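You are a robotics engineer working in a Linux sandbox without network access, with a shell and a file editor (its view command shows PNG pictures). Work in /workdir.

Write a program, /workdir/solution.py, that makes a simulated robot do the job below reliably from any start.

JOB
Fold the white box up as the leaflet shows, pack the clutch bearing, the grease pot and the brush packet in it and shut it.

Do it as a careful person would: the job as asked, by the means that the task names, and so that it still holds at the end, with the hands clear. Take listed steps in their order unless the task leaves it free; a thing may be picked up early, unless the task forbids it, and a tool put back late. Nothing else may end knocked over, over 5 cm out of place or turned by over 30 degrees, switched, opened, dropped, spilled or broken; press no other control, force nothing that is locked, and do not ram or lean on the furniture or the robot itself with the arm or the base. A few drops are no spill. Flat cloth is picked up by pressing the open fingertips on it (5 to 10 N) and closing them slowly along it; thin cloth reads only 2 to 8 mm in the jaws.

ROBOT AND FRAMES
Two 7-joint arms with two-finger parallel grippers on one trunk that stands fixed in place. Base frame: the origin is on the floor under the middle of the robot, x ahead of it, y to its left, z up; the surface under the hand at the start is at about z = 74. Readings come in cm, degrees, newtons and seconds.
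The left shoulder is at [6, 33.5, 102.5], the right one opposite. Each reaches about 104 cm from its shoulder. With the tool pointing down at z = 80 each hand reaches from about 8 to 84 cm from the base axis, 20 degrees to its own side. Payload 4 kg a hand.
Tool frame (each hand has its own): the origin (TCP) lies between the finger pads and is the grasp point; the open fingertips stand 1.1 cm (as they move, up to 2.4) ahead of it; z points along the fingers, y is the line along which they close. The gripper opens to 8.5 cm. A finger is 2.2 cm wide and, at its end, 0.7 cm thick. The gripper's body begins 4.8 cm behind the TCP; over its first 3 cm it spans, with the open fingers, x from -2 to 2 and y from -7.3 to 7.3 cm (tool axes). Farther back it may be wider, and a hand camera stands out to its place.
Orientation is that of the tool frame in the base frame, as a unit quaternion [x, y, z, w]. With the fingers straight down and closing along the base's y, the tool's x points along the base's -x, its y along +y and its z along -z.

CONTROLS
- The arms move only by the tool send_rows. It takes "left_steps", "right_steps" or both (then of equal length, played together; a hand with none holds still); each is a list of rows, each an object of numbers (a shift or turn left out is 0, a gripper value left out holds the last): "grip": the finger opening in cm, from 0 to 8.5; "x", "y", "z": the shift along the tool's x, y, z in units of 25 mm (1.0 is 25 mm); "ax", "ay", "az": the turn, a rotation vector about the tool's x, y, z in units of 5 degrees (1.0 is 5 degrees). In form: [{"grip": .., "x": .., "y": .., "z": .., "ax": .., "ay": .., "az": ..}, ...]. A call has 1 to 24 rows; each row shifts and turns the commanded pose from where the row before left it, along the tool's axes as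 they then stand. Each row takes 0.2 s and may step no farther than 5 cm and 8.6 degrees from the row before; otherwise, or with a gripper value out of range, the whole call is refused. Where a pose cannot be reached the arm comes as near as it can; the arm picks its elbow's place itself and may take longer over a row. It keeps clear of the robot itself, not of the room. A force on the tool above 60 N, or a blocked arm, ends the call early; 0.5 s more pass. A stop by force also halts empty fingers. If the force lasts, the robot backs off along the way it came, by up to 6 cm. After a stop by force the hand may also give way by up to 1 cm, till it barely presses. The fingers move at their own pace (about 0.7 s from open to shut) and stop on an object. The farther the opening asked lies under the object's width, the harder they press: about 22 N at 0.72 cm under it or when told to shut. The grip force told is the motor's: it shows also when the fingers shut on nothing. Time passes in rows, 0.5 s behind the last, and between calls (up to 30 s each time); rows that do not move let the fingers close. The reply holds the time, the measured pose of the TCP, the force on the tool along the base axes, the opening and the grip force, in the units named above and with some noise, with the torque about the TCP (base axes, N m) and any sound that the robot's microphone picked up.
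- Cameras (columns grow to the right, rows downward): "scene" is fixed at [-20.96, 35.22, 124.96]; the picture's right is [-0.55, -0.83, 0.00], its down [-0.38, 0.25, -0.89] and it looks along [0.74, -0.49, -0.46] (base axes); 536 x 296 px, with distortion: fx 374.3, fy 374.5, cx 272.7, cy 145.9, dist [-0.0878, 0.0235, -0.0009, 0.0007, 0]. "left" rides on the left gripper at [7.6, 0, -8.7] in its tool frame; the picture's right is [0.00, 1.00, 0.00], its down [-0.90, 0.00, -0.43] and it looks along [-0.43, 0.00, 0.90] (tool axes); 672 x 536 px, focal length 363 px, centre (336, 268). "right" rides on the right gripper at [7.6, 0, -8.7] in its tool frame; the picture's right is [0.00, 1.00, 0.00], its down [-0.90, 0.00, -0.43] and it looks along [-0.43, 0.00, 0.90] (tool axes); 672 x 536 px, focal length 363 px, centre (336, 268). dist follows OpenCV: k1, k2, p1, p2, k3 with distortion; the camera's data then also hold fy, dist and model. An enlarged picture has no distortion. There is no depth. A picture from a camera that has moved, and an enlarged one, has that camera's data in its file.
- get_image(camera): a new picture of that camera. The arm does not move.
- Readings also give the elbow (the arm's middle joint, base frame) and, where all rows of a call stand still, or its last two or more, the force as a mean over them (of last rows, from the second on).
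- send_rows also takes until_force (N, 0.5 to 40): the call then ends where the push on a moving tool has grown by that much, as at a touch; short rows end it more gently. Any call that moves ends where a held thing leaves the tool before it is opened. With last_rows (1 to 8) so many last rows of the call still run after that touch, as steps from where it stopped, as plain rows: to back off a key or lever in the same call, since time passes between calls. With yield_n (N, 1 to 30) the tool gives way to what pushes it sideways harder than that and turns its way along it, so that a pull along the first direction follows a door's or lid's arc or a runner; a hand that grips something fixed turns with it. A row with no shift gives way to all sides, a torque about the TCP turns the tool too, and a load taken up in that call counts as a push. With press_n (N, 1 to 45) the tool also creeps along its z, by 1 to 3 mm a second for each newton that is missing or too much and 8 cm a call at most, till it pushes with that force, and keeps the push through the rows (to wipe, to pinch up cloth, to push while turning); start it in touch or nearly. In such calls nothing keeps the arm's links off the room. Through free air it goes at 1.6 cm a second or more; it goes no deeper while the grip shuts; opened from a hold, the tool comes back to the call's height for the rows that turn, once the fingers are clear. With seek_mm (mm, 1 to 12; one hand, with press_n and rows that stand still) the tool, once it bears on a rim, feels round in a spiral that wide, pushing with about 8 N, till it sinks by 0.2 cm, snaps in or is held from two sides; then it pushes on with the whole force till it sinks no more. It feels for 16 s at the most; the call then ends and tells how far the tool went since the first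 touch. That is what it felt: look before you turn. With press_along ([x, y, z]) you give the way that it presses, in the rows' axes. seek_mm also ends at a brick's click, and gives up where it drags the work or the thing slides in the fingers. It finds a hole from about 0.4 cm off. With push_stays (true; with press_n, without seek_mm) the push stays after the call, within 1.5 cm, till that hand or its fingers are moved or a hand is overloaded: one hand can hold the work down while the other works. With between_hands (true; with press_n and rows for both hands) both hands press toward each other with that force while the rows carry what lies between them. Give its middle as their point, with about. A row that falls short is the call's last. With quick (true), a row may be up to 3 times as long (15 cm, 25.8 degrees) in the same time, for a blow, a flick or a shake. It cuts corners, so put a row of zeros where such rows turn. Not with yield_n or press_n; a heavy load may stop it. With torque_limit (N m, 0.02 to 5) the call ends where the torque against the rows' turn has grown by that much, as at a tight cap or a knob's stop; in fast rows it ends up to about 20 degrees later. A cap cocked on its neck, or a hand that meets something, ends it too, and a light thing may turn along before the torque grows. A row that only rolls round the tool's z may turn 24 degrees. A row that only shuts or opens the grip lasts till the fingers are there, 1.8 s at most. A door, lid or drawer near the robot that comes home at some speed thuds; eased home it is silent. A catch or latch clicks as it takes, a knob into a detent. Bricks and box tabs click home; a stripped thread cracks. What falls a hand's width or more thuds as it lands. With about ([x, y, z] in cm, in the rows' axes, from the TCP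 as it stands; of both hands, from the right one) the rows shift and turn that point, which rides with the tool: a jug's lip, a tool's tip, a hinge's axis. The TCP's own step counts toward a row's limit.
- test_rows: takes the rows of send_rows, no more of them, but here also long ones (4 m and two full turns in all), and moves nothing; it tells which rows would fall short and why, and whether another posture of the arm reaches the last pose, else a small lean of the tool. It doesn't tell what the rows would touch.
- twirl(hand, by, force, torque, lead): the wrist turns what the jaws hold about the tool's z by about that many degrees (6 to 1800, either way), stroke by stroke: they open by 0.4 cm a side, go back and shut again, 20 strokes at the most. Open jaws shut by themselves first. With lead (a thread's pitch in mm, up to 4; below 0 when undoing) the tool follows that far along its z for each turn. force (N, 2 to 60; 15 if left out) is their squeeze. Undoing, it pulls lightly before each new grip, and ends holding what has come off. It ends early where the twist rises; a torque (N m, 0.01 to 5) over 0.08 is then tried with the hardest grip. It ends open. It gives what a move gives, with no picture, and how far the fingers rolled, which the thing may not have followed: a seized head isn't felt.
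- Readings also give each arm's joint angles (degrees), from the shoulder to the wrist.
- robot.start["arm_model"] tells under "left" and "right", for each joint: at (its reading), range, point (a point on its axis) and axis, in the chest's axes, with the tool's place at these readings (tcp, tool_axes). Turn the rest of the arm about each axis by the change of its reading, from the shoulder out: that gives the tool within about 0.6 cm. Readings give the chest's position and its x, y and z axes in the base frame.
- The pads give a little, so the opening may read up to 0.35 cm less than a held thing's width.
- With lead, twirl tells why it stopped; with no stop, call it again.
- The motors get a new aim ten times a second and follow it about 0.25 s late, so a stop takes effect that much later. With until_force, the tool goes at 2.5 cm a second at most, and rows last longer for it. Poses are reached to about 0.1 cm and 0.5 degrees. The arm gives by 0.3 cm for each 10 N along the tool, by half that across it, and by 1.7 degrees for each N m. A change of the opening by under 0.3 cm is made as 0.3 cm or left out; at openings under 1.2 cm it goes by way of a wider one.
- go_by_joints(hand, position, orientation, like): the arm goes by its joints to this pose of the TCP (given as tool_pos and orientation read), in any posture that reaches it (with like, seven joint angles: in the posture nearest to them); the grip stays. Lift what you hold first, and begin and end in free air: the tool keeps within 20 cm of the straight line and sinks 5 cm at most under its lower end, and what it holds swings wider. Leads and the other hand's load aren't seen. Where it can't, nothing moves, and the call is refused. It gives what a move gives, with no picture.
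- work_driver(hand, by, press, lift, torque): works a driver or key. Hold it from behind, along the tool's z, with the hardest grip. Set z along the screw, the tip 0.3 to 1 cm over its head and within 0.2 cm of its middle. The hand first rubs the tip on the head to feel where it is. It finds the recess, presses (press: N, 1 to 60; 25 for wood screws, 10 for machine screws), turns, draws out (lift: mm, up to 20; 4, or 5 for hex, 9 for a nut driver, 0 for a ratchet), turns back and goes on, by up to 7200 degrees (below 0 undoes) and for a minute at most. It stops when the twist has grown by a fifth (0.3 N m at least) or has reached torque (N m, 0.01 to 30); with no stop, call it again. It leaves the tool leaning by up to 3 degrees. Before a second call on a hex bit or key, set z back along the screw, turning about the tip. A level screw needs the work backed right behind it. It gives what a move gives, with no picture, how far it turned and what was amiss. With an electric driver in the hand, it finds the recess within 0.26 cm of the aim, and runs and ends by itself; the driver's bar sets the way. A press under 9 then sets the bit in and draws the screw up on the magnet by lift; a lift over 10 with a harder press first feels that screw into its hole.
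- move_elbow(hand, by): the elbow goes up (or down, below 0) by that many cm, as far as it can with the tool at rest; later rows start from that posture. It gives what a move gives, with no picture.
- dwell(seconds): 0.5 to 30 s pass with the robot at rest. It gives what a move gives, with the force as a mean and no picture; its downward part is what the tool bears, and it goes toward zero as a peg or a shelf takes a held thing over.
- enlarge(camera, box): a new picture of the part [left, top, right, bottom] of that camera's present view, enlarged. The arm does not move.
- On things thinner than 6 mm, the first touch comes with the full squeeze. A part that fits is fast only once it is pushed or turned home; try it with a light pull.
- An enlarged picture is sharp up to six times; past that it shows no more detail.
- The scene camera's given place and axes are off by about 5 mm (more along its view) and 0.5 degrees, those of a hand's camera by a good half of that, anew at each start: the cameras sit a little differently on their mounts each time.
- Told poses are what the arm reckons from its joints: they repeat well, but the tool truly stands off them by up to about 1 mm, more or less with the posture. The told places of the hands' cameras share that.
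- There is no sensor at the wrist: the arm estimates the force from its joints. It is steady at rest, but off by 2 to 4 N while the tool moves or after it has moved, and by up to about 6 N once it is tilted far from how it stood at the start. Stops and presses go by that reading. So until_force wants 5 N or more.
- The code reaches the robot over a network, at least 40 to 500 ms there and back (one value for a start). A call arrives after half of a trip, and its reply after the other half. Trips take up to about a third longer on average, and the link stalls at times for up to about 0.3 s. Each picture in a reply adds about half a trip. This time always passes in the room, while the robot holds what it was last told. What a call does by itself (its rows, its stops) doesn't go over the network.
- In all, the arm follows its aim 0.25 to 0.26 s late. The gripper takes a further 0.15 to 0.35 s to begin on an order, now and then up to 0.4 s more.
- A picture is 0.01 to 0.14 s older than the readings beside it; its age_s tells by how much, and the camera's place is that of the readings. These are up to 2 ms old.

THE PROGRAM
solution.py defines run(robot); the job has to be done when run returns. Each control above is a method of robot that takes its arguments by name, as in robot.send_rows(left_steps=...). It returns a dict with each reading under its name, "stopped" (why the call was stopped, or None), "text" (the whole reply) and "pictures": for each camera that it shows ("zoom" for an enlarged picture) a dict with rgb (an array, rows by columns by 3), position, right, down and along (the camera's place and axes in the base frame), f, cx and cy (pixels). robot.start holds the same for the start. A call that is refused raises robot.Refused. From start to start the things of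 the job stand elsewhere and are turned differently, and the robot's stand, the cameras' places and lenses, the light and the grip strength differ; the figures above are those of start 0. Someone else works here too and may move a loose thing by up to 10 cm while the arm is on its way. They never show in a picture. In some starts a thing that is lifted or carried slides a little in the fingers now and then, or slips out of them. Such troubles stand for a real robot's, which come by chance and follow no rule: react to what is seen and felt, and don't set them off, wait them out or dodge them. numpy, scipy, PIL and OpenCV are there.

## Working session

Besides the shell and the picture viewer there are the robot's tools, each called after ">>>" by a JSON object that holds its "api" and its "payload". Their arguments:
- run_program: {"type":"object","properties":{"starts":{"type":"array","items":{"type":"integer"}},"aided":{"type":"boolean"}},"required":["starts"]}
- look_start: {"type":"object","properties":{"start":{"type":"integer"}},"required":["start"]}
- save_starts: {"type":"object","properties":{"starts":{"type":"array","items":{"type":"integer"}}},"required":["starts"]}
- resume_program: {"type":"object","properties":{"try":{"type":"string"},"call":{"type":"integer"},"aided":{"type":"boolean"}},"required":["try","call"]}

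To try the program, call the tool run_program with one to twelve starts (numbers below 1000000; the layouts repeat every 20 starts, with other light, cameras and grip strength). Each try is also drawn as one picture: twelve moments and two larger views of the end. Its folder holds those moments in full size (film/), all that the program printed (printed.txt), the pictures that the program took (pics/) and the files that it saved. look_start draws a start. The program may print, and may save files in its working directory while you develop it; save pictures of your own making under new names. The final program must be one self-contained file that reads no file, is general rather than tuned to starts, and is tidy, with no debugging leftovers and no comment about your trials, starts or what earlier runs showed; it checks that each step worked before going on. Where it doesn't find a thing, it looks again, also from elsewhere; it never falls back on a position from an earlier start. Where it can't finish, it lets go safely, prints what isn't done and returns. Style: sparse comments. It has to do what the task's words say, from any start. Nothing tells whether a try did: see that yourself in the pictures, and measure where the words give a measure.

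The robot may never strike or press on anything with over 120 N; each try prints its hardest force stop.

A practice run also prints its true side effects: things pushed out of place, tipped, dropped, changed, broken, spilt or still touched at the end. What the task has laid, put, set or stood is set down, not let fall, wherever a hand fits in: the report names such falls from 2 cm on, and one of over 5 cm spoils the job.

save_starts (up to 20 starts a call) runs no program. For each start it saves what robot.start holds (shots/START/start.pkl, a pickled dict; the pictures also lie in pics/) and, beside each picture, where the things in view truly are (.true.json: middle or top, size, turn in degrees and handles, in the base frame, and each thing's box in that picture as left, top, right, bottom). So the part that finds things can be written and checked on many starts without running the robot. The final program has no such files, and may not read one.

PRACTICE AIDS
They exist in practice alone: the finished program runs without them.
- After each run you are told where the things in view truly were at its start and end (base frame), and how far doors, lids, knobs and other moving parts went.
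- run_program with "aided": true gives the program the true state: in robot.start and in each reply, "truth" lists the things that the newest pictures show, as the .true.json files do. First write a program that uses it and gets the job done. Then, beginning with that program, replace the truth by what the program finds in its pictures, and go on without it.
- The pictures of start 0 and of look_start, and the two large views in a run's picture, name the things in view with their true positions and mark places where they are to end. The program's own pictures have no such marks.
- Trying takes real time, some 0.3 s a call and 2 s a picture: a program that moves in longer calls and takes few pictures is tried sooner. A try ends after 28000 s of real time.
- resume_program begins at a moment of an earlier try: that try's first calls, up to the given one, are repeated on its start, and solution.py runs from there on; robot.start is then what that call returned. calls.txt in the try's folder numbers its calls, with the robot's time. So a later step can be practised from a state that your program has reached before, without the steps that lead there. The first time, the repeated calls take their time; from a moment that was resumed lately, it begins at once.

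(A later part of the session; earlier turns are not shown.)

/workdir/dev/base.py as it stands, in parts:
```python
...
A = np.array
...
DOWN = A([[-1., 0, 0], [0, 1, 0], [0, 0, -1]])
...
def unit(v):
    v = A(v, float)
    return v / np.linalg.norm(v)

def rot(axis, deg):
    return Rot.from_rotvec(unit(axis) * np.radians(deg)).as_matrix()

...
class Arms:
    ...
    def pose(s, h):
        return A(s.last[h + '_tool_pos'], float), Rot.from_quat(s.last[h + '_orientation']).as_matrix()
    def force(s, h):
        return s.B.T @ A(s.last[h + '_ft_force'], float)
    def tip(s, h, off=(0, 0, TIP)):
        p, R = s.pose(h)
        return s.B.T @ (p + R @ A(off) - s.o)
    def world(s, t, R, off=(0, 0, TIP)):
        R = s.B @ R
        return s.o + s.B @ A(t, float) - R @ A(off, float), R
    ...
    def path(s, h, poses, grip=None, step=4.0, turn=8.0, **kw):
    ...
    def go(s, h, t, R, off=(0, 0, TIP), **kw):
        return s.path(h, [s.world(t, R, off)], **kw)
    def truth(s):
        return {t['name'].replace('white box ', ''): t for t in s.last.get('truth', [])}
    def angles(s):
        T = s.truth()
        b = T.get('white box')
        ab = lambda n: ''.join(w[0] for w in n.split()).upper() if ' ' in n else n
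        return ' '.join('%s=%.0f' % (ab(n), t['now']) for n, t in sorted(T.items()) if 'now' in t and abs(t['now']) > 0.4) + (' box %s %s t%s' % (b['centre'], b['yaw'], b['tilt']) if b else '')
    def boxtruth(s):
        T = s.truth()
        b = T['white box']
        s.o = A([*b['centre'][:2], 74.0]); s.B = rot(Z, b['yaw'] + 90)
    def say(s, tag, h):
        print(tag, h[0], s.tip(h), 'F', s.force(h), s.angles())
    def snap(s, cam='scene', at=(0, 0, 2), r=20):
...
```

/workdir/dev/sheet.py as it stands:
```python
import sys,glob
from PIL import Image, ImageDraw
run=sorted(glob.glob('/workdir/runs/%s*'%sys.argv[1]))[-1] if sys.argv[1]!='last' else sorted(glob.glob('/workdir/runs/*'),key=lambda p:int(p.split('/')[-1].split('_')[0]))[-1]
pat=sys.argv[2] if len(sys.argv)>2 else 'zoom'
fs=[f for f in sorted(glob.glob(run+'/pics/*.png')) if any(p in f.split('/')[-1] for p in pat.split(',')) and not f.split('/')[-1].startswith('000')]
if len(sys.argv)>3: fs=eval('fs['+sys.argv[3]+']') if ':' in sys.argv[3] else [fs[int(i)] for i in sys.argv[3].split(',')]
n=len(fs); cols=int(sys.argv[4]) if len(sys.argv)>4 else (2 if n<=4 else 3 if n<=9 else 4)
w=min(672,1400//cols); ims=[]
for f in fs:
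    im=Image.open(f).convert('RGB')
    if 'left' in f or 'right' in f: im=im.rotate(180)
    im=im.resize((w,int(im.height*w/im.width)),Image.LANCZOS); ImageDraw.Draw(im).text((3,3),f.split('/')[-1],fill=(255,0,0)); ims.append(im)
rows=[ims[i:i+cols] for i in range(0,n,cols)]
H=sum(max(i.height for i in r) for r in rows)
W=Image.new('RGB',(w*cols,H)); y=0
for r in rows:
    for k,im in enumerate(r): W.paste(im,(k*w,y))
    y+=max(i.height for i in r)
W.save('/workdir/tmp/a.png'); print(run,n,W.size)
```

>>> {"api": "run_program", "payload": {"starts": [4], "aided": true}}

```text
start 4: the program ran to its end; ended at 59 s after 48 calls; force stops 0; side effects: spares box is still touched; picture: runs/006_start4/film.png
truly, at the start (base frame, cm): white box middle [43.9, -13.9, 74.1], turned -93.0 degrees; clutch bearing middle [38.2, 7.2, 74.9], turned -96.0 degrees; white box inside top [44.1, -13.9, 74.3], turned -93.0 degrees; grease pot middle [45.5, 6.6, 74.9], turned 104.0 degrees; brush packet middle [53.5, 9.8, 74.9], turned -26.0 degrees; white box right back ear middle [53.5, -24.2, 74.1], turned to 0.0 degrees (shut 90.0, open 0.0); white box right lid wing middle [63.7, -23.9, 74.1], turned to 0.0 degrees (shut 90.0, open 0.0); white box right side middle [43.3, -23.7, 74.1], turned to 0.0 degrees (shut 90.0, open 0.0); white box back wall middle [54.2, -14.5, 74.1], turned to -0.0 degrees (shut 90.0, open 0.0); white box lid middle [63.9, -15.1, 74.1], turned to 0.0 degrees (shut 90.0, open 0.0); box leaflet middle [66.8, -53.1, 87.3], turned -89.0 degrees; white box left back ear middle [54.7, -4.8, 74.1], turned to 0.0 degrees (shut 90.0, open 0.0); red t-shirt middle [64.1, 38.0, 79.3], its own corners (two of the hem, then the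 upper outer ends) [[73.5, 35.2, 74.2], [68.7, 37.1, 74.1], [73.9, 46.1, 75.3], [71.9, 42.7, 74.4]], the middle of its top edge [61.6, 37.7, 83.3], 11% lying open; white box left side middle [44.5, -4.2, 74.1], turned to 0.0 degrees (shut 90.0, open 0.0); white box lid flap middle [73.2, -15.6, 74.1], turned to 0.0 degrees (shut 90.0, open 0.0); white box right front ear middle [32.9, -23.0, 74.1], turned to -0.0 degrees (shut 90.0, open 0.0)
truly, at the end (base frame, cm): white box middle [44.0, -13.6, 74.1], turned -94.0 degrees; clutch bearing middle [38.2, 7.2, 74.9], turned -96.0 degrees; white box inside top [44.2, -13.7, 74.3], turned -94.0 degrees; grease pot middle [45.5, 6.6, 74.9], turned 104.0 degrees; brush packet middle [53.5, 9.8, 74.9], turned -26.0 degrees; white box left side middle [44.6, -3.9, 74.2], turned to 1.3 degrees (shut 90.0, open 0.0); white box right side middle [43.4, -23.4, 74.2], turned to 0.5 degrees (shut 90.0, open 0.0); white box front wall middle [33.7, -13.0, 74.2], turned to 0.0 degrees (shut 90.0, open 0.0); white box back wall middle [54.3, -14.3, 74.2], turned to 0.0 degrees (shut 90.0, open 0.0); white box left back ear middle [54.8, -4.6, 74.2], turned to 0.0 degrees (shut 90.0, open 0.0); white box left front ear middle [34.2, -3.3, 74.2], turned to 0.0 degrees (shut 90.0, open 0.0); white box right back ear middle [53.6, -24.0, 74.2], turned to -0.0 degrees (shut 90.0, open 0.0); white box right front ear middle [32.9, -22.7, 74.2], turned to -0.0 degrees (shut 90.0, open 0.0); white box wall top middle [31.3, -12.9, 74.2], turned to -0.0 degrees (shut 90.0, open 0.0); white box inner wall middle [28.9, -12.7, 74.2], turned to -0.0 degrees (shut 90.0, open 0.0); white box lid middle [64.0, -14.9, 74.2], turned to -0.0 degrees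 (shut 90.0, open 0.0)
truly, parts that move: white box right back ear turns from 90 (shut) to 0 (open) degrees: 0 at the start, 0 to 0 on the way, -0 at the end; white box right lid wing turns from 90 (shut) to 0 (open) degrees: 0 at the start, 0 to 0 on the way, 0 at the end; white box right side turns from 90 (shut) to 0 (open) degrees: 0 at the start, 0 to 5.4 on the way, 0.5 at the end; white box back wall turns from 90 (shut) to 0 (open) degrees: -0 at the start, -0 to 0.7 on the way, 0 at the end; white box lid turns from 90 (shut) to 0 (open) degrees: 0 at the start, -0.1 to 0 on the way, -0 at the end; white box left back ear turns from 90 (shut) to 0 (open) degrees: 0 at the start, 0 to 0 on the way, 0 at the end; white box left side turns from 90 (shut) to 0 (open) degrees: 0 at the start, 0 to 1.9 on the way, 1.3 at the end; white box lid flap turns from 90 (shut) to 0 (open) degrees: 0 at the start, 0 to 0 on the way, 0 at the end
-94.0 t2
off r [ -0.02 -13.95   2.96] F [ 0.84 -0.66 -0.9 ] LS=1 RS=0 box [44.0, -13.6, 74.1] -94.0 t0
  ! right None err 1.1 
side r [ -1.4  -15.23   0.91] F [ 1.11 -0.24  0.4 ] LS=1 RS=0 box [44.0, -13.6, 74.1] -94.0 t0
  ! right None err 2.55 
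in 0.0 r [ -1.39 -15.22   0.92] F [ 1.11 -0.24  0.4 ] LS=1 RS=0 box [44.0, -13.6, 74.1] -94.0 t0
  ! right None err 2.67 
in 0.3 r [ -1.38 -15.06   0.97] F [ 1.75 -0.91 -0.1 ] LS=1 RS=0 box [44.0, -13.6, 74.1] -94.0 t0
  ! right None err 2.73 
in 0.5 r [ -1.35 -14.94   1.01] F [ 0.67 -1.27 -0.6 ] LS=1 RS=0 box [44.0, -13.6, 74.1] -94.0 t0
  ! right None err 2.52 
up 0.1 r [ -1.29 -14.73   1.12] F [ 0.61 -2.07 -0.7 ] LS=1 RS=0 box [44.0, -13.6, 74.1] -94.0 t0
  ! right None err 2.41 
up 0.2 r [ -1.31 -14.6    1.23] F [-0.22 -1.61 -1.1 ] LS=1 RS=0 box [44.0, -13.6, 74.1] -94.0 t0
  ! right None err 2.37 
up 0.3 r [ -1.26 -14.55   1.22] F [ 0.37 -1.38 -0.2 ] LS=1 RS=0 box [44.0, -13.6, 74.1] -94.0 t0
  ! right None err 2.28 
up 0.5 r [ -1.27 -14.41   1.21] F [-0.31 -1.82 -0.4 ] LS=1 RS=0 box [44.0, -13.6, 74.1] -94.0 t0
  ! right None err 2.24 
up 0.8 r [ -1.25 -14.31   1.4 ] F [ 0.07 -1.3  -0.2 ] LS=1 RS=0 box [44.0, -13.6, 74.1] -94.0 t0
  ! right None err 2.3 
up 1.2 r [ -1.24 -14.17   1.37] F [ 0.37 -1.28 -0.4 ] LS=1 RS=0 box [44.0, -13.6, 74.1] -94.0 t0
  ! right None err 1.81 
off r [ -1.22 -14.17   1.62] F [ 0.75 -0.96 -0.7 ] LS=1 RS=0 box [44.0, -13.6, 74.1] -94.0 t0
tilt r [ -0.05 -13.63   0.05] F [ 0.94 -0.65  0.6 ] LS=1 RS=0 box [44.0, -13.6, 74.1] -94.0 t0
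in 0.0 r [  0.05 -12.68   0.08] F [-0.29 -0.22 -0.9 ] LS=1 RS=0 box [44.0, -13.6, 74.1] -94.0 t0
in 0.3 r [  0.02 -12.42   0.05] F [-0.15 -1.01  0.  ] LS=1 RS=0 box [44.0, -13.6, 74.1] -94.0 t0
in 0.5 r [  0.08 -12.18   0.07] F [-0.35 -0.92  0.2 ] LS=1 RS=0 box [44.0, -13.6, 74.1] -94.0 t0
up 0.1 r [ -0.01 -12.14   0.18] F [-0.65 -1.04  0.1 ] LS=1 RS=0 box [44.0, -13.6, 74.1] -94.0 t0
up 0.2 r [ -0.01 -12.14   0.25] F [-0.14 -1.11 -0.7 ] LS=1 RS=0 box [44.0, -13.6, 74.1] -94.0 t0
up 0.3 r [  0.   -12.14   0.39] F [-0.07 -0.6  -0.8 ] LS=1 RS=0 box [44.0, -13.6, 74.1] -94.0 t0
up 0.5 r [  0.02 -12.14   0.58] F [ 0.2  -0.09 -0.3 ] LS=1 RS=0 box [44.0, -13.6, 74.1] -94.0 t0
up 0.8 r [  0.06 -12.04   0.84] F [-0.64 -1.23 -1.8 ] LS=1 RS=0 box [44.0, -13.6, 74.1] -94.0 t0
up 1.2 r [  0.09 -11.96   1.29] F [-0.63  0.57 -0.5 ] LS=1 RS=0 box [44.0, -13.6, 74.1] -94.0 t0
off r [  0.05 -14.02   3.04] F [-0.74  0.66 -0.6 ] LS=1 RS=0 box [44.0, -13.6, 74.1] -94.0 t0
```

```bash
cd /workdir; head -14 runs/006_start4/printed.txt; python3 dev/sheet.py last zoom 0:2 2
```

```text
touch l [-0.05  3.01  0.45] F [-0.2   1.89 -0.1 ]  box [43.9, -13.9, 74.1] -93.0 t0
press l [-0.05  3.02  0.34] F [-3.79  5.51 13.1 ]  box [43.9, -13.9, 74.1] -93.0 t0
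flat r [  0.06 -13.63  -0.01] F [ 0.92 -0.35  1.3 ]  box [43.9, -14.0, 74.1] -93.0 t0
in 0.0 r [ -0.01 -12.62  -0.02] F [-0.21 -1.81 -0.7 ]  box [43.9, -14.0, 74.1] -93.0 t0
in 0.3 r [ -0.04 -12.45  -0.01] F [-0.69 -3.94 -1.7 ]  box [43.9, -13.9, 74.1] -93.0 t0
in 0.5 r [ -0.01 -12.23   0.01] F [ 0.2  -3.89 -1.  ]  box [44.0, -13.7, 74.1] -94.0 t0
up 0.1 r [ -0.03 -12.21   0.08] F [ 0.81 -4.06 -1.9 ] RS=1 box [44.0, -13.6, 74.1] -94.0 t0
up 0.2 r [ -0.04 -12.18   0.14] F [ 1.33 -4.34 -2.  ] RS=2 box [44.0, -13.6, 74.2] -94.0 t0
up 0.3 r [ -0.03 -12.18   0.2 ] F [-0.12 -3.51 -2.1 ] RS=2 box [44.0, -13.6, 74.2] -94.0 t0
up 0.5 r [ -0.04 -12.17   0.4 ] F [ 0.81 -4.06 -2.7 ] RS=3 box [44.0, -13.6, 74.2] -94.0 t0
up 0.8 r [ -0.04 -12.11   0.7 ] F [ 0.32 -4.29 -2.9 ] LS=1 RS=4 box [44.0, -13.6, 74.3] -94.0 t1
up 1.2 r [  0.   -12.08   1.09] F [ 0.16 -4.9  -2.3 ] BW=1 LS=2 RS=5 box [44.0, -13.6, 74.4] -94.0 t2
off r [ -0.02 -13.95   2.96] F [ 0.84 -0.66 -0.9 ] LS=1 RS=0 box [44.0, -13.6, 74.1] -94.0 t0
  ! right None err 1.1 
/workdir/runs/006_start4 2 (1344, 368)
```

View /workdir/tmp/a.png

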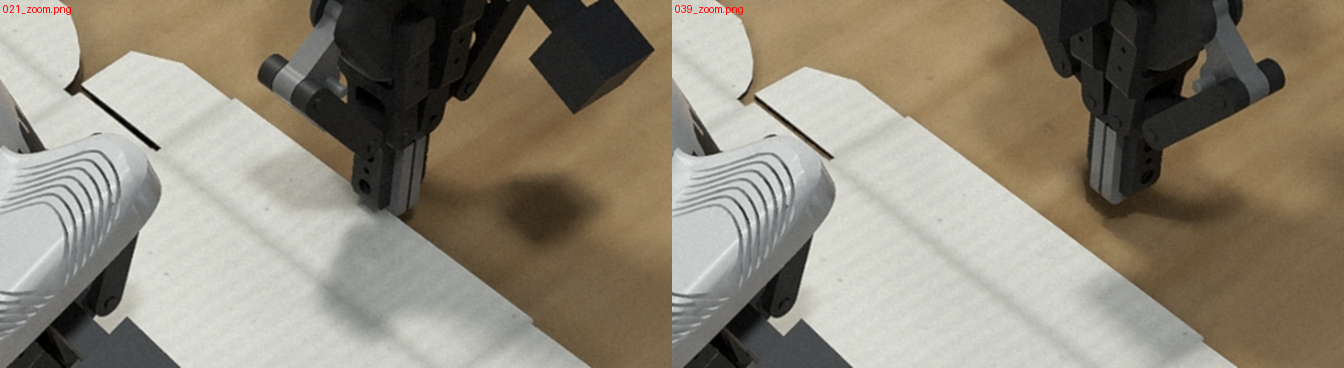

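```bash
cd /workdir; python3 - <<'E'
s=open('dev/base.py').read()
s=s.replace("""        print(tag, h[0], s.tip(h), 'F', s.force(h), s.angles())""","""        f = lambda v, k: '[' + ' '.join('%.*f' % (k, x) for x in v) + ']'
        print(tag, ' '.join('%s%s F%s' % (k[0].upper(), f(s.tip(k), 2), f(s.force(k), 0)) for k in (('left', 'right') if h == 'both' else (h,))), s.angles())""")
s=s.replace("(' box %s %s t%s' % (b['centre'], b['yaw'], b['tilt']) if b else '')","(' box %s %.0f t%s' % (np.round(s.B.T @ (A(b['centre']) - s.o), 1), b['yaw'], b['tilt']) if b else '')")
open('dev/base.py','w').write(s)
E
cat > dev/e1.py <<'E'
def run(robot):
    a = Arms(robot)
    a.boxtruth()
    RL = rot(X, -25) @ DOWN
    a.go('right', [0, -14, 10], DOWN, grip=0)
    a.go('left', [0, -1, 8], RL, grip=0)
    a.go('left', [0, -1, 1.2], RL)
    a.go('left', [0, -1, -0.5], RL, step=0.2, until_force=8); a.say('touch', 'left')
    a.go('left', a.tip('left') - [0, 0, 1.3], RL); a.cmd['left'] = a.pose('left'); a.say('press', 'left')
    R = DOWN
    v0 = -11.87 - .75
    a.go('right', [0, v0 - 1, 1.0], R)
    a.go('right', [0, v0 - 1, -0.8], R, step=0.1, until_force=6); a.say('t', 'both')
    z0 = a.tip('right')[2]
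    a.go('right', [0, v0 + .45, z0], R); a.say('in', 'both')
    for th in (10, 20, 30, 45):
        t = np.radians(th)
        a.go('right', [0, -7.7 - .75 - (3.72) * np.cos(t), z0 + 4.17 * np.sin(t) - th / 90], R, step=.3); a.say('arc %d' % th, 'both')
    a.snap(r=14, at=(0,-8,2))
    R = rot(X, 30) @ DOWN
    a.go('right', [0, -13, 2], DOWN); a.say('rel', 'both')
    a.go('right', [0, -13, 1], R); a.say('rel', 'both')
    a.go('right', [0, -11, 1], R); a.say('rel', 'both')
    for v in (-9.5, -8.4, -7.5, -6.5, -5.5):
        a.go('right', [0, v, 2.0], R, step=.5); a.say('push', 'both')
        if v == -5.5: a.snap(r=14, at=(0,-8,2))
        a.go('right', [0, -11, 2.0], R, step=1); a.say('rel', 'right')
    a.last = robot.dwell(seconds=5); a.say('5s', 'right')
    a.last = robot.dwell(seconds=30); a.say('35s', 'right')
    a.last = robot.dwell(seconds=30); a.say('65s', 'right')
E
cat dev/base.py dev/e1.py > solution.py
```

```text
(no output)
```

>>> {"api": "run_program", "payload": {"starts": [4], "aided": true}}

```text
start 4: the program ran to its end; ended at 107 s after 30 calls; force stops 0; side effects: spares box is still touched; picture: runs/007_start4/film.png
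truly, at the start (base frame, cm): white box middle [43.9, -13.9, 74.1], turned -93.0 degrees; clutch bearing middle [38.2, 7.2, 74.9], turned -96.0 degrees; white box inside top [44.1, -13.9, 74.3], turned -93.0 degrees; grease pot middle [45.5, 6.6, 74.9], turned 104.0 degrees; brush packet middle [53.5, 9.8, 74.9], turned -26.0 degrees; white box right back ear middle [53.5, -24.2, 74.1], turned to 0.0 degrees (shut 90.0, open 0.0); white box right lid wing middle [63.7, -23.9, 74.1], turned to 0.0 degrees (shut 90.0, open 0.0); white box right side middle [43.3, -23.7, 74.1], turned to 0.0 degrees (shut 90.0, open 0.0); white box back wall middle [54.2, -14.5, 74.1], turned to -0.0 degrees (shut 90.0, open 0.0); white box lid middle [63.9, -15.1, 74.1], turned to 0.0 degrees (shut 90.0, open 0.0); box leaflet middle [66.8, -53.1, 87.3], turned -89.0 degrees; white box left back ear middle [54.7, -4.8, 74.1], turned to 0.0 degrees (shut 90.0, open 0.0); red t-shirt middle [64.1, 38.0, 79.3], its own corners (two of the hem, then the upper outer ends) [[73.5, 35.2, 74.2], [68.7, 37.1, 74.1], [73.9, 46.1, 75.3], [71.9, 42.7, 74.4]], the middle of its top edge [61.6, 37.7, 83.3], 11% lying open; white box left side middle [44.5, -4.2, 74.1], turned to 0.0 degrees (shut 90.0, open 0.0); white box lid flap middle [73.2, -15.6, 74.1], turned to 0.0 degrees (shut 90.0, open 0.0); white box right front ear middle [32.9, -23.0, 74.1], turned to -0.0 degrees (shut 90.0, open 0.0)
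truly, at the end (base frame, cm): white box middle [44.0, -13.8, 74.1], turned -94.0 degrees; clutch bearing middle [38.2, 7.2, 74.9], turned -96.0 degrees; white box inside top [44.2, -13.8, 74.3], turned -94.0 degrees; grease pot middle [45.5, 6.6, 74.9], turned 104.0 degrees; brush packet middle [53.5, 9.8, 74.9], turned -26.0 degrees; white box right side middle [43.4, -23.6, 74.1], turned to 0.0 degrees (shut 90.0, open 0.0); white box left side middle [44.6, -4.1, 74.2], turned to 0.0 degrees (shut 90.0, open 0.0); white box front wall middle [33.7, -13.2, 74.2], turned to 0.0 degrees (shut 90.0, open 0.0); white box back wall middle [54.3, -14.5, 74.1], turned to 0.0 degrees (shut 90.0, open 0.0); white box right back ear middle [53.6, -24.2, 74.2], turned to 0.0 degrees (shut 90.0, open 0.0); white box right front ear middle [33.0, -22.9, 74.2], turned to 0.0 degrees (shut 90.0, open 0.0); white box wall top middle [31.3, -13.0, 74.2], turned to -0.0 degrees (shut 90.0, open 0.0); white box left back ear middle [54.8, -4.7, 74.2], turned to 0.0 degrees (shut 90.0, open 0.0); white box left front ear middle [34.2, -3.4, 74.2], turned to 0.0 degrees (shut 90.0, open 0.0); white box inner wall middle [28.9, -12.9, 74.2], turned to -0.0 degrees (shut 90.0, open 0.0); white box lid middle [64.0, -15.1, 74.1], turned to -0.0 degrees (shut 90.0, open 0.0)
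truly, parts that move: white box right back ear turns from 90 (shut) to 0 (open) degrees: 0 at the start, 0 to 0 on the way, 0 at the end; white box right lid wing turns from 90 (shut) to 0 (open) degrees: 0 at the start, 0 to 0 on the way, 0 at the end; white box right side turns from 90 (shut) to 0 (open) degrees: 0 at the start, 0 to 0 on the way, 0 at the end; white box back wall turns from 90 (shut) to 0 (open) degrees: -0 at the start, -0 to -0 on the way, 0 at the end; white box lid turns from 90 (shut) to 0 (open) degrees: 0 at the start, 0 to 0 on the way, -0 at the end; white box left back ear turns from 90 (shut) to 0 (open) degrees: 0 at the start, 0 to 0 on the way, 0 at the end; white box left side turns from 90 (shut) to 0 (open) degrees: 0 at the start, 0 to 0 on the way, 0 at the end; white box lid flap turns from 90 (shut) to 0 (open) degrees: 0 at the start, 0 to 0 on the way, 0 at the end
touch L[-0.05 -1.02 0.45] F[-0 1 1]  box [0.  0.  0.1] -93 t0
  ! left None err 1.16 
press L[0.01 -1.08 0.32] F[-4 6 19]  box [ 0.1 -0.1  0.1] -93 t0
t L[0.03 -1.08 0.42] F[-1 2 2] R[-0.09 -13.53 0.00] F[1 -1 0]  box [ 0.1 -0.1  0.1] -93 t0
in L[0.07 -1.06 0.45] F[-0 2 1] R[-0.00 -12.46 0.00] F[-1 -5 1]  box [0.1 0.  0.1] -93 t0
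arc 10 L[0.08 -1.07 0.42] F[-0 3 1] R[0.04 -12.19 0.59] F[1 -1 -2]  box [0.1 0.1 0.1] -94 t0
arc 20 L[0.08 -1.07 0.42] F[-0 2 1] R[0.03 -11.98 1.12] F[1 -1 -3]  box [0.1 0.1 0.1] -94 t0
arc 30 L[0.08 -1.07 0.42] F[-0 2 1] R[0.06 -11.71 1.65] F[1 -1 -1]  box [0.1 0.1 0.1] -94 t0
arc 45 L[0.08 -1.07 0.42] F[-0 2 1] R[0.05 -11.05 2.42] F[0 -0 -2]  box [0.1 0.1 0.1] -94 t0
rel L[0.08 -1.08 0.42] F[-0 2 1] R[0.05 -13.04 1.90] F[-0 1 -0]  box [0.1 0.1 0.1] -94 t0
rel L[0.08 -1.09 0.42] F[-0 3 2] R[-0.00 -12.99 0.93] F[-1 -1 1]  box [0.1 0.1 0.1] -94 t0
rel L[0.08 -1.09 0.43] F[0 2 1] R[0.07 -11.06 0.91] F[1 -2 -1]  box [0.1 0.1 0.1] -94 t0
push L[0.08 -1.09 0.42] F[0 2 1] R[-0.01 -9.52 1.93] F[-0 -1 -1]  box [0.1 0.1 0.1] -94 t0
rel R[0.03 -10.97 1.96] F[0 1 0]  box [0.1 0.1 0.1] -94 t0
push L[0.07 -1.09 0.42] F[-0 2 1] R[0.00 -8.40 1.93] F[-1 -1 -0]  box [0.1 0.1 0.1] -94 t0
rel R[0.02 -10.98 1.88] F[-0 2 -0]  box [0.1 0.1 0.1] -94 t0
push L[0.07 -1.09 0.42] F[0 2 1] R[-0.01 -7.49 1.84] F[0 0 1]  box [0.1 0.1 0.1] -94 t0
rel R[0.00 -11.00 1.92] F[-0 1 0]  box [0.1 0.1 0.1] -94 t0
push L[0.07 -1.10 0.43] F[0 2 1] R[0.03 -6.57 1.89] F[-1 -2 0]  box [0.1 0.1 0.1] -94 t0
rel R[0.03 -11.02 1.91] F[-1 2 0]  box [0.1 0.1 0.1] -94 t0
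push L[0.07 -1.10 0.42] F[0 2 1] R[0.05 -5.57 1.81] F[-2 -1 0]  box [0.1 0.1 0.1] -94 t0
rel R[0.01 -11.06 1.87] F[1 1 1]  box [0.1 0.1 0.1] -94 t0
5s R[-0.01 -11.03 1.86] F[1 0 1]  box [0.1 0.1 0.1] -94 t0
35s R[-0.01 -11.03 1.86] F[1 0 1]  box [0.1 0.1 0.1] -94 t0
65s R[-0.01 -11.03 1.86] F[1 0 1]  box [0.1 0.1 0.1] -94 t0
```

```bash
cd /workdir; python3 - <<'E'
s=open('dev/e1.py').read()
s=s.replace("""    a.go('left', [0, -1, -0.5], RL, step=0.2, until_force=8); a.say('touch', 'left')
    a.go('left', a.tip('left') - [0, 0, 1.3], RL); a.cmd['left'] = a.pose('left'); a.say('press', 'left')
""","""    a.go('left', [0, -1, 0.5], RL)
    a.last = robot.send_rows(left_steps=[{}] * 6, press_n=20, push_stays=True, press_along=[float(x) for x in RL.T @ -Z]); a.say('press', 'left'); print(a.last['stopped'], a.last['text'].split('time:')[0])
""")
open('dev/e1.py','w').write(s)
E
cat dev/base.py dev/e1.py > solution.py
```

```text
(no output)
```

>>> {"api": "run_program", "payload": {"starts": [4], "aided": true}}

```text
start 4: the program ran to its end; ended at 108 s after 30 calls; force stops 0; side effects: spares box is still touched; picture: runs/008_start4/film.png
truly, at the start (base frame, cm): white box middle [43.9, -13.9, 74.1], turned -93.0 degrees; clutch bearing middle [38.2, 7.2, 74.9], turned -96.0 degrees; white box inside top [44.1, -13.9, 74.3], turned -93.0 degrees; grease pot middle [45.5, 6.6, 74.9], turned 104.0 degrees; brush packet middle [53.5, 9.8, 74.9], turned -26.0 degrees; white box right back ear middle [53.5, -24.2, 74.1], turned to 0.0 degrees (shut 90.0, open 0.0); white box right lid wing middle [63.7, -23.9, 74.1], turned to 0.0 degrees (shut 90.0, open 0.0); white box right side middle [43.3, -23.7, 74.1], turned to 0.0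 degrees (shut 90.0, open 0.0); white box back wall middle [54.2, -14.5, 74.1], turned to -0.0 degrees (shut 90.0, open 0.0); white box lid middle [63.9, -15.1, 74.1], turned to 0.0 degrees (shut 90.0, open 0.0); box leaflet middle [66.8, -53.1, 87.3], turned -89.0 degrees; white box left back ear middle [54.7, -4.8, 74.1], turned to 0.0 degrees (shut 90.0, open 0.0); red t-shirt middle [64.1, 38.0, 79.3], its own corners (two of the hem, then the upper outer ends) [[73.5, 35.2, 74.2], [68.7, 37.1, 74.1], [73.9, 46.1, 75.3], [71.9, 42.7, 74.4]], the middle of its top edge [61.6, 37.7, 83.3], 11% lying open; white box left side middle [44.5, -4.2, 74.1], turned to 0.0 degrees (shut 90.0, open 0.0); white box lid flap middle [73.2, -15.6, 74.1], turned to 0.0 degrees (shut 90.0, open 0.0); white box right front ear middle [32.9, -23.0, 74.1], turned to -0.0 degrees (shut 90.0, open 0.0)
truly, at the end (base frame, cm): white box middle [44.1, -14.2, 74.1], turned -94.0 degrees; clutch bearing middle [38.2, 7.2, 74.9], turned -96.0 degrees; white box inside top [44.3, -14.2, 74.3], turned -94.0 degrees; grease pot middle [45.5, 6.6, 74.9], turned 104.0 degrees; brush packet middle [53.5, 9.8, 74.9], turned -26.0 degrees; white box right side middle [43.4, -23.9, 74.1], turned to 0.0 degrees (shut 90.0, open 0.0); white box left side middle [44.7, -4.5, 74.2], turned to 0.0 degrees (shut 90.0, open 0.0); white box front wall middle [33.8, -13.5, 74.1], turned to 0.0 degrees (shut 90.0, open 0.0); white box back wall middle [54.3, -14.9, 74.1], turned to 0.0 degrees (shut 90.0, open 0.0); white box right back ear middle [53.6, -24.6, 74.2], turned to 0.0 degrees (shut 90.0, open 0.0); white box right front ear middle [33.0, -23.2, 74.2], turned to -0.0 degrees (shut 90.0,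 open 0.0); white box wall top middle [31.4, -13.4, 74.2], turned to -0.0 degrees (shut 90.0, open 0.0); white box left back ear middle [54.9, -5.2, 74.2], turned to 0.0 degrees (shut 90.0, open 0.0); white box left front ear middle [34.3, -3.8, 74.2], turned to -0.0 degrees (shut 90.0, open 0.0); white box inner wall middle [29.0, -13.2, 74.2], turned to -0.0 degrees (shut 90.0, open 0.0); white box lid middle [64.1, -15.5, 74.1], turned to -0.0 degrees (shut 90.0, open 0.0)
truly, parts that move: white box right back ear turns from 90 (shut) to 0 (open) degrees: 0 at the start, 0 to 0 on the way, 0 at the end; white box right lid wing turns from 90 (shut) to 0 (open) degrees: 0 at the start, 0 to 0 on the way, 0 at the end; white box right side turns from 90 (shut) to 0 (open) degrees: 0 at the start, 0 to 5.7 on the way, 0 at the end; white box back wall turns from 90 (shut) to 0 (open) degrees: -0 at the start, -0 to -0 on the way, 0 at the end; white box lid turns from 90 (shut) to 0 (open) degrees: 0 at the start, 0 to 0 on the way, -0 at the end; white box left back ear turns from 90 (shut) to 0 (open) degrees: 0 at the start, 0 to 0 on the way, 0 at the end; white box left side turns from 90 (shut) to 0 (open) degrees: 0 at the start, 0 to 0 on the way, 0 at the end; white box lid flap turns from 90 (shut) to 0 (open) degrees: 0 at the start, 0 to 0 on the way, 0 at the end
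press L[-0.01 -1.05 0.31] F[-4 8 20]  box [ 0.  -0.1  0.1] -93 t0
None 
t L[-0.00 -1.08 0.31] F[-4 8 20] R[-0.06 -13.55 0.00] F[1 -1 1]  box [ 0.1 -0.1  0.1] -93 t0
in L[-0.00 -1.09 0.31] F[-4 8 20] R[0.04 -12.53 0.00] F[0 -5 0]  box [ 0.1 -0.1  0.1] -93 t0
arc 10 L[0.01 -1.08 0.31] F[-4 8 20] R[0.00 -12.51 0.42] F[1 -6 -3] RS=6 box [ 0.1 -0.1  0.1] -93 t0
arc 20 L[0.01 -1.08 0.31] F[-4 8 20] R[0.01 -12.03 1.14] F[0 -1 -2]  box [ 0.1 -0.1  0.1] -93 t0
arc 30 L[0.01 -1.09 0.31] F[-4 8 20] R[0.05 -11.71 1.73] F[1 -0 -1]  box [ 0.1 -0.1  0.1] -93 t0
arc 45 L[0.02 -1.09 0.31] F[-4 7 20] R[0.01 -11.10 2.37] F[2 -1 -1]  box [ 0.1 -0.1  0.1] -93 t0
rel L[0.02 -1.10 0.31] F[-4 7 20] R[0.03 -13.02 1.91] F[1 0 -1]  box [ 0.1 -0.1  0.1] -93 t0
rel L[0.04 -1.10 0.32] F[-4 9 21] R[0.03 -13.03 0.89] F[-1 -0 -0]  box [ 0.1 -0.1  0.1] -93 t0
rel L[0.05 -1.10 0.32] F[-4 7 20] R[-0.01 -11.11 0.97] F[1 1 -0]  box [ 0.1 -0.1  0.1] -93 t0
push L[0.05 -1.11 0.32] F[-3 7 19] R[-0.07 -9.58 1.95] F[-1 -0 -0]  box [ 0.1 -0.1  0.1] -93 t0
rel R[0.01 -11.08 1.95] F[-0 -0 -0]  box [ 0.1 -0.2  0.1] -93 t0
push L[0.05 -1.12 0.32] F[-3 7 19] R[0.01 -8.47 1.96] F[-0 -1 1]  box [ 0.1 -0.2  0.1] -94 t0
rel R[0.09 -11.01 1.85] F[-1 -0 1]  box [ 0.1 -0.2  0.1] -94 t0
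push L[0.06 -1.14 0.33] F[-3 7 20] R[0.09 -7.44 1.90] F[0 -1 -0]  box [ 0.1 -0.2  0.1] -94 t0
rel R[0.04 -11.08 1.86] F[1 1 1]  box [ 0.1 -0.2  0.1] -94 t0
push L[0.07 -1.15 0.33] F[-3 6 19] R[0.01 -6.56 1.90] F[0 -1 -0]  box [ 0.1 -0.2  0.1] -94 t0
rel R[0.01 -11.08 1.87] F[1 1 1]  box [ 0.1 -0.2  0.1] -94 t0
push L[0.07 -1.16 0.33] F[-3 6 19] R[0.05 -5.60 1.83] F[1 -1 0]  box [ 0.1 -0.2  0.1] -94 t0
rel R[0.06 -11.06 1.93] F[-1 0 1]  box [ 0.1 -0.2  0.1] -94 t0
5s R[0.04 -11.05 1.92] F[-1 0 1]  box [ 0.1 -0.2  0.1] -94 t0
35s R[0.04 -11.05 1.92] F[-0 0 1]  box [ 0.2 -0.3  0.1] -94 t0
65s R[0.04 -11.06 1.92] F[-0 -0 1]  box [ 0.2 -0.3  0.1] -94 t0
```

```bash
cd /workdir; cat >> dev/base.py <<'E'
    def press(s, h, n, along, rows=None, **kw):
        R = s.pose(h)[1]
        s.last = s.r.send_rows(**{h + '_steps': rows or [{}] * 5}, press_n=n, press_along=[float(x) for x in R.T @ s.B @ unit(along)], **kw)
        s.cmd[h] = s.pose(h)
        if s.last['stopped']: print('  ! press', s.last['stopped'])
    def rel(s, h, d, n):
        R = s.pose(h)[1]
        d = R.T @ s.B @ A(d, float) / 2.5 / n
        return [dict(x=float(d[0]), y=float(d[1]), z=float(d[2]))] * n

import builtins
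_log = open('log.txt', 'w', buffering=1)
def print(*a): builtins.print(*a, file=_log)
E
cat > dev/e1.py <<'E'
def run(robot):
    a = Arms(robot)
    a.boxtruth()
    RL = rot(X, -25) @ DOWN
    a.go('right', [0, -14, 10], DOWN, grip=0)
    a.go('left', [0, -1, 8], RL, grip=0)
    a.go('left', [0, -1, 0.6], RL)
    a.press('left', 28, -Z, push_stays=True); a.say('press', 'left')
    R = DOWN
    v0 = -11.87 - .75
    a.go('right', [0, v0 - .6, 1.0], R)
    a.go('right', [0, v0 - .6, -0.8], R, step=0.1, until_force=6); a.say('t', 'both')
    z0 = a.tip('right')[2]
    a.go('right', [0, v0, z0], R); a.say('in', 'both')
    a.press('right', 12, Y); a.say('in', 'both')
    for k in range(5):
        a.press('right', 12, Y, a.rel('right', [0, 0, .4], 3)); a.say('up', 'both')
        if a.truth()['right side']['now'] > 17 or a.tip('right')[1] > -11.5: break
    a.snap(r=14, at=(0,-8,2))
    t = a.tip('right')
    a.go('right', t + [0, 0.5, 0.3], R); a.say('up', 'both')
    a.go('right', t + [0, 1, 0.6], R); a.say('up', 'both')
    a.go('right', t + [0, 2, 0.6], R); a.say('up', 'both')
    R = rot(X, 30) @ DOWN
    a.go('right', [0, -13, 2], DOWN); a.say('rel', 'both')
    a.go('right', [0, -13, 1], R); a.say('rel', 'both')
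    a.go('right', [0, -11, 1], R); a.say('rel', 'both')
    if a.truth()['right side']['now'] < 5: return
    for v in (-9.5, -8.4, -7.5, -6.5, -5.5):
        a.go('right', [0, v, 2.0], R, step=.5); a.say('push', 'both')
        if v == -5.5: a.snap(r=14, at=(0,-8,2))
        a.go('right', [0, -11.5, 1.0], R, step=1); a.say('rel', 'right')
    a.last = robot.dwell(seconds=5); a.say('5s', 'right')
    a.last = robot.dwell(seconds=30); a.say('35s', 'right')
    a.last = robot.dwell(seconds=30); a.say('65s', 'right')
E
cat dev/base.py dev/e1.py > solution.py
cat > dev/log.sh <<'E'
#!/bin/bash
d=$(ls -d /workdir/runs/* | sort -t/ -k4 -n | tail -1)
cat $d/log.txt 2>/dev/null || cat $(find $d -name log.txt)
E
chmod +x dev/log.sh
```

```text
(no output)
```

>>> {"api": "run_program", "payload": {"starts": [4], "aided": true}}

```text
start 4: the program ran to its end; ended at 113 s after 33 calls; force stops 0; side effects: spares box is still touched; spares box right side is still touched; picture: runs/009_start4/film.png
truly, at the start (base frame, cm): white box middle [43.9, -13.9, 74.1], turned -93.0 degrees; clutch bearing middle [38.2, 7.2, 74.9], turned -96.0 degrees; white box inside top [44.1, -13.9, 74.3], turned -93.0 degrees; grease pot middle [45.5, 6.6, 74.9], turned 104.0 degrees; brush packet middle [53.5, 9.8, 74.9], turned -26.0 degrees; white box right back ear middle [53.5, -24.2, 74.1], turned to 0.0 degrees (shut 90.0, open 0.0); white box right lid wing middle [63.7, -23.9, 74.1], turned to 0.0 degrees (shut 90.0, open 0.0); white box right side middle [43.3, -23.7, 74.1], turned to 0.0 degrees (shut 90.0, open 0.0); white box back wall middle [54.2, -14.5, 74.1], turned to -0.0 degrees (shut 90.0, open 0.0); white box lid middle [63.9, -15.1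, 74.1], turned to 0.0 degrees (shut 90.0, open 0.0); box leaflet middle [66.8, -53.1, 87.3], turned -89.0 degrees; white box left back ear middle [54.7, -4.8, 74.1], turned to 0.0 degrees (shut 90.0, open 0.0); red t-shirt middle [64.1, 38.0, 79.3], its own corners (two of the hem, then the upper outer ends) [[73.5, 35.2, 74.2], [68.7, 37.1, 74.1], [73.9, 46.1, 75.3], [71.9, 42.7, 74.4]], the middle of its top edge [61.6, 37.7, 83.3], 11% lying open; white box left side middle [44.5, -4.2, 74.1], turned to 0.0 degrees (shut 90.0, open 0.0); white box lid flap middle [73.2, -15.6, 74.1], turned to 0.0 degrees (shut 90.0, open 0.0); white box right front ear middle [32.9, -23.0, 74.1], turned to -0.0 degrees (shut 90.0, open 0.0)
truly, at the end (base frame, cm): white box middle [44.4, -13.9, 74.1], turned -94.0 degrees; clutch bearing middle [38.2, 7.2, 74.9], turned -96.0 degrees; white box inside top [44.6, -13.9, 74.3], turned -94.0 degrees; grease pot middle [45.5, 6.6, 74.9], turned 104.0 degrees; brush packet middle [53.5, 9.8, 74.9], turned -26.0 degrees; white box right side middle [43.7, -23.6, 74.5], turned to 8.2 degrees (shut 90.0, open 0.0); white box left side middle [45.1, -4.1, 74.2], turned to 0.0 degrees (shut 90.0, open 0.0); white box front wall middle [34.1, -13.1, 74.2], turned to 0.1 degrees (shut 90.0, open 0.0); white box back wall middle [54.6, -14.6, 74.2], turned to 0.0 degrees (shut 90.0, open 0.0); white box right front ear middle [33.3, -22.8, 74.4], turned to 0.0 degrees (shut 90.0, open 0.0); white box right back ear middle [53.9, -24.3, 74.4], turned to 0.0 degrees (shut 90.0, open 0.0); white box wall top middle [31.7, -13.0, 74.2], turned to -0.0 degrees (shut 90.0, open 0.0); white box left back ear middle [55.3, -4.8, 74.2], turned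 to 0.1 degrees (shut 90.0, open 0.0); white box left front ear middle [34.6, -3.4, 74.2], turned to 0.0 degrees (shut 90.0, open 0.0); white box inner wall middle [29.3, -12.8, 74.2], turned to -0.0 degrees (shut 90.0, open 0.0); white box lid middle [64.4, -15.2, 74.2], turned to -0.0 degrees (shut 90.0, open 0.0)
truly, parts that move: white box right back ear turns from 90 (shut) to 0 (open) degrees: 0 at the start, 0 to 0 on the way, 0 at the end; white box right lid wing turns from 90 (shut) to 0 (open) degrees: 0 at the start, 0 to 0 on the way, 0 at the end; white box right side turns from 90 (shut) to 0 (open) degrees: 0 at the start, 0 to 39.3 on the way, 8.2 at the end; white box back wall turns from 90 (shut) to 0 (open) degrees: -0 at the start, -0 to -0 on the way, 0 at the end; white box lid turns from 90 (shut) to 0 (open) degrees: 0 at the start, 0 to 0 on the way, -0 at the end; white box left back ear turns from 90 (shut) to 0 (open) degrees: 0 at the start, 0 to 0.1 on the way, 0.1 at the end; white box left side turns from 90 (shut) to 0 (open) degrees: 0 at the start, 0 to 0 on the way, 0 at the end; white box lid flap turns from 90 (shut) to 0 (open) degrees: 0 at the start, 0 to 0 on the way, 0 at the end
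```

```bash
cd /workdir; dev/log.sh
```

```text
press L[0.02 -1.08 0.32] F[-7 10 28]  box [ 0.1 -0.1  0.1] -93 t0
t L[0.05 -1.13 0.32] F[-6 9 27] R[0.00 -13.23 -0.03] F[-1 0 2]  box [ 0.1 -0.2  0.1] -93 t0
in L[0.06 -1.13 0.32] F[-6 9 27] R[-0.03 -12.66 -0.01] F[1 -1 0]  box [ 0.1 -0.2  0.1] -93 t0
in L[0.05 -1.14 0.30] F[-6 9 27] R[0.01 -12.56 0.00] F[1 -11 3]  box [ 0.1 -0.2  0.1] -93 t0
up L[0.05 -1.14 0.30] F[-6 9 27] R[-0.00 -12.53 0.23] F[1 -12 -3] RS=3 box [ 0.1 -0.2  0.1] -93 t0
up L[0.05 -1.14 0.30] F[-6 9 27] R[0.01 -12.50 0.61] F[0 -11 -3] RS=8 box [ 0.1 -0.2  0.1] -93 t0
up L[0.06 -1.14 0.30] F[-6 9 27] R[0.02 -12.42 0.97] F[1 -10 -4] RS=14 box [ 0.1 -0.2  0.1] -93 t0
up L[0.06 -1.14 0.30] F[-6 9 28] R[0.03 -12.30 1.37] F[0 -10 -4] RS=19 box [ 0.1 -0.2  0.1] -93 t0
up L[0.06 -1.14 0.30] F[-6 9 27] R[0.04 -12.01 1.85] F[0 -16 0] RS=26 box [ 0.1 -0.2  0.1] -93 t0
up L[0.06 -1.13 0.30] F[-6 10 27] R[0.03 -11.72 2.29] F[2 -18 5] RS=34 box [ 0.1 -0.2  0.1] -93 t0
  ! right None err 1.21 
up L[0.08 -1.10 0.30] F[-5 10 28] R[0.06 -11.38 2.61] F[1 -28 14] RS=39 box [ 0.1 -0.1  0.1] -93 t0
  ! right None err 0.99 
rel L[0.08 -1.09 0.30] F[-6 10 28] R[0.03 -12.04 1.64] F[2 -13 5] RS=23 box [ 0.1 -0.1  0.1] -93 t0
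rel L[0.08 -1.09 0.30] F[-5 11 28] R[-0.01 -12.22 0.87] F[-0 -2 2] RS=15 box [ 0.1 -0.1  0.1] -93 t0
rel L[0.27 -0.85 0.30] F[-4 13 28] R[0.18 -11.54 1.01] F[0 -25 7] RS=16 box [0.3 0.3 0.1] -93 t0
  ! right None err 0.87 
push L[0.36 -0.85 0.29] F[-2 12 29] R[-0.10 -8.60 1.91] F[-1 -0 -1] RS=14 box [0.4 0.5 0.1] -93 t0
rel R[-0.07 -11.58 0.96] F[0 1 -0] RS=11 box [0.4 0.4 0.1] -93 t0
push L[0.37 -0.91 0.29] F[-2 12 28] R[0.00 -8.49 1.98] F[0 1 1] RS=11 box [0.4 0.4 0.1] -93 t0
rel R[0.01 -11.60 0.97] F[0 -0 -1] RS=11 box [0.4 0.4 0.1] -93 t0
push L[0.39 -0.95 0.29] F[-2 11 28] R[-0.01 -7.59 1.98] F[1 -0 -1] RS=11 box [0.4 0.4 0.1] -93 t0
rel R[0.02 -11.52 0.98] F[-0 1 1] RS=11 box [0.4 0.4 0.1] -93 t0
push L[0.40 -0.98 0.32] F[-1 10 28] R[-0.09 -6.44 1.90] F[-0 -1 -1] RS=11 box [0.4 0.3 0.1] -93 t0
rel R[-0.09 -11.55 0.94] F[0 1 1] RS=10 box [0.4 0.3 0.1] -93 t0
push L[0.42 -1.02 0.32] F[-1 9 27] R[-0.08 -5.55 1.92] F[-0 -1 0] RS=11 box [0.5 0.3 0.1] -93 t0
rel R[-0.12 -11.48 0.95] F[0 1 -1] RS=10 box [0.5 0.3 0.1] -93 t0
5s R[-0.12 -11.48 0.96] F[-0 0 -1] RS=10 box [0.5 0.3 0.1] -94 t0
35s R[-0.12 -11.48 0.98] F[-1 0 -0] RS=9 box [0.5 0.1 0.1] -94 t0
65s R[-0.12 -11.47 0.99] F[-0 1 0] RS=8 box [0.5 0.  0.1] -94 t0
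```

```bash
cd /workdir; cat > dev/e1.py <<'E'
def run(robot):
    a = Arms(robot)
    a.boxtruth()
    RL = rot(X, -25) @ DOWN
    a.go('right', [0, -14, 10], DOWN, grip=0)
    a.go('left', [0, 1, 8], RL, grip=0)
    a.go('left', [0, 1, 0.6], RL)
    a.press('left', 25, -Z, push_stays=True); a.say('press', 'left')
    R = DOWN
    v0 = -11.87 - .75
    a.go('right', [0, v0 - .6, 1.0], R)
    a.go('right', [0, v0 - .6, -0.8], R, step=0.1, until_force=6); a.say('t', 'both')
    z0 = a.tip('right')[2]
    a.go('right', [0, v0, z0], R); a.say('in', 'right')
    a.press('right', 10, Y); a.say('in', 'right')
    hv = a.tip('right')[1] + 4.17
    def arc(th, pre=.65):
        t = np.radians(th); r = 4.17 - pre
        return a.world([0, hv - r * np.cos(t), z0 + .1 + r * np.sin(t)], R)
    a.path('right', [arc(0)]); a.say('arc0', 'right')
    for th in range(0, 90, 15):
        a.path('right', [arc(th + k) for k in (5, 10, 15)]); a.say('arc %d' % (th + 15), 'right')
    a.snap(r=14, at=(0,-8,2))
    a.go('right', [0, -10, 6], DOWN); a.say('rel', 'right')
    R = rot(X, 30) @ DOWN
    a.go('right', [0, -14, 5], R)
    a.go('right', [0, -13, .7], R); a.say('rel', 'right')
    if a.truth()['right side']['now'] < 25: return
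    a.go('right', [0, -10.5, .7], R, step=.5); a.say('push', 'right')
    for v in (-8.4, -7.5, -7, -6.5, -6):
        a.go('right', [0, v, 2.5], R, step=.5); a.say('push', 'right')
        if v == -7:
            a.go('right', [0, -10.5, 2.5], R, step=1); a.say('rel', 'right')
            a.go('right', [0, v, 2.5], R, step=.5); a.say('again', 'right')
            a.last = robot.dwell(seconds=30); a.say('held 30s', 'right')
        if v == -6: a.snap(r=14, at=(0,-8,2))
        a.go('right', [0, -10.5, 2.5], R, step=1); a.say('rel', 'right')
    a.last = robot.dwell(seconds=5); a.say('5s', 'right')
    a.last = robot.dwell(seconds=30); a.say('35s', 'right')
    a.last = robot.dwell(seconds=30); a.say('65s', 'right')
E
cat dev/base.py dev/e1.py > solution.py
```

```text
(no output)
```

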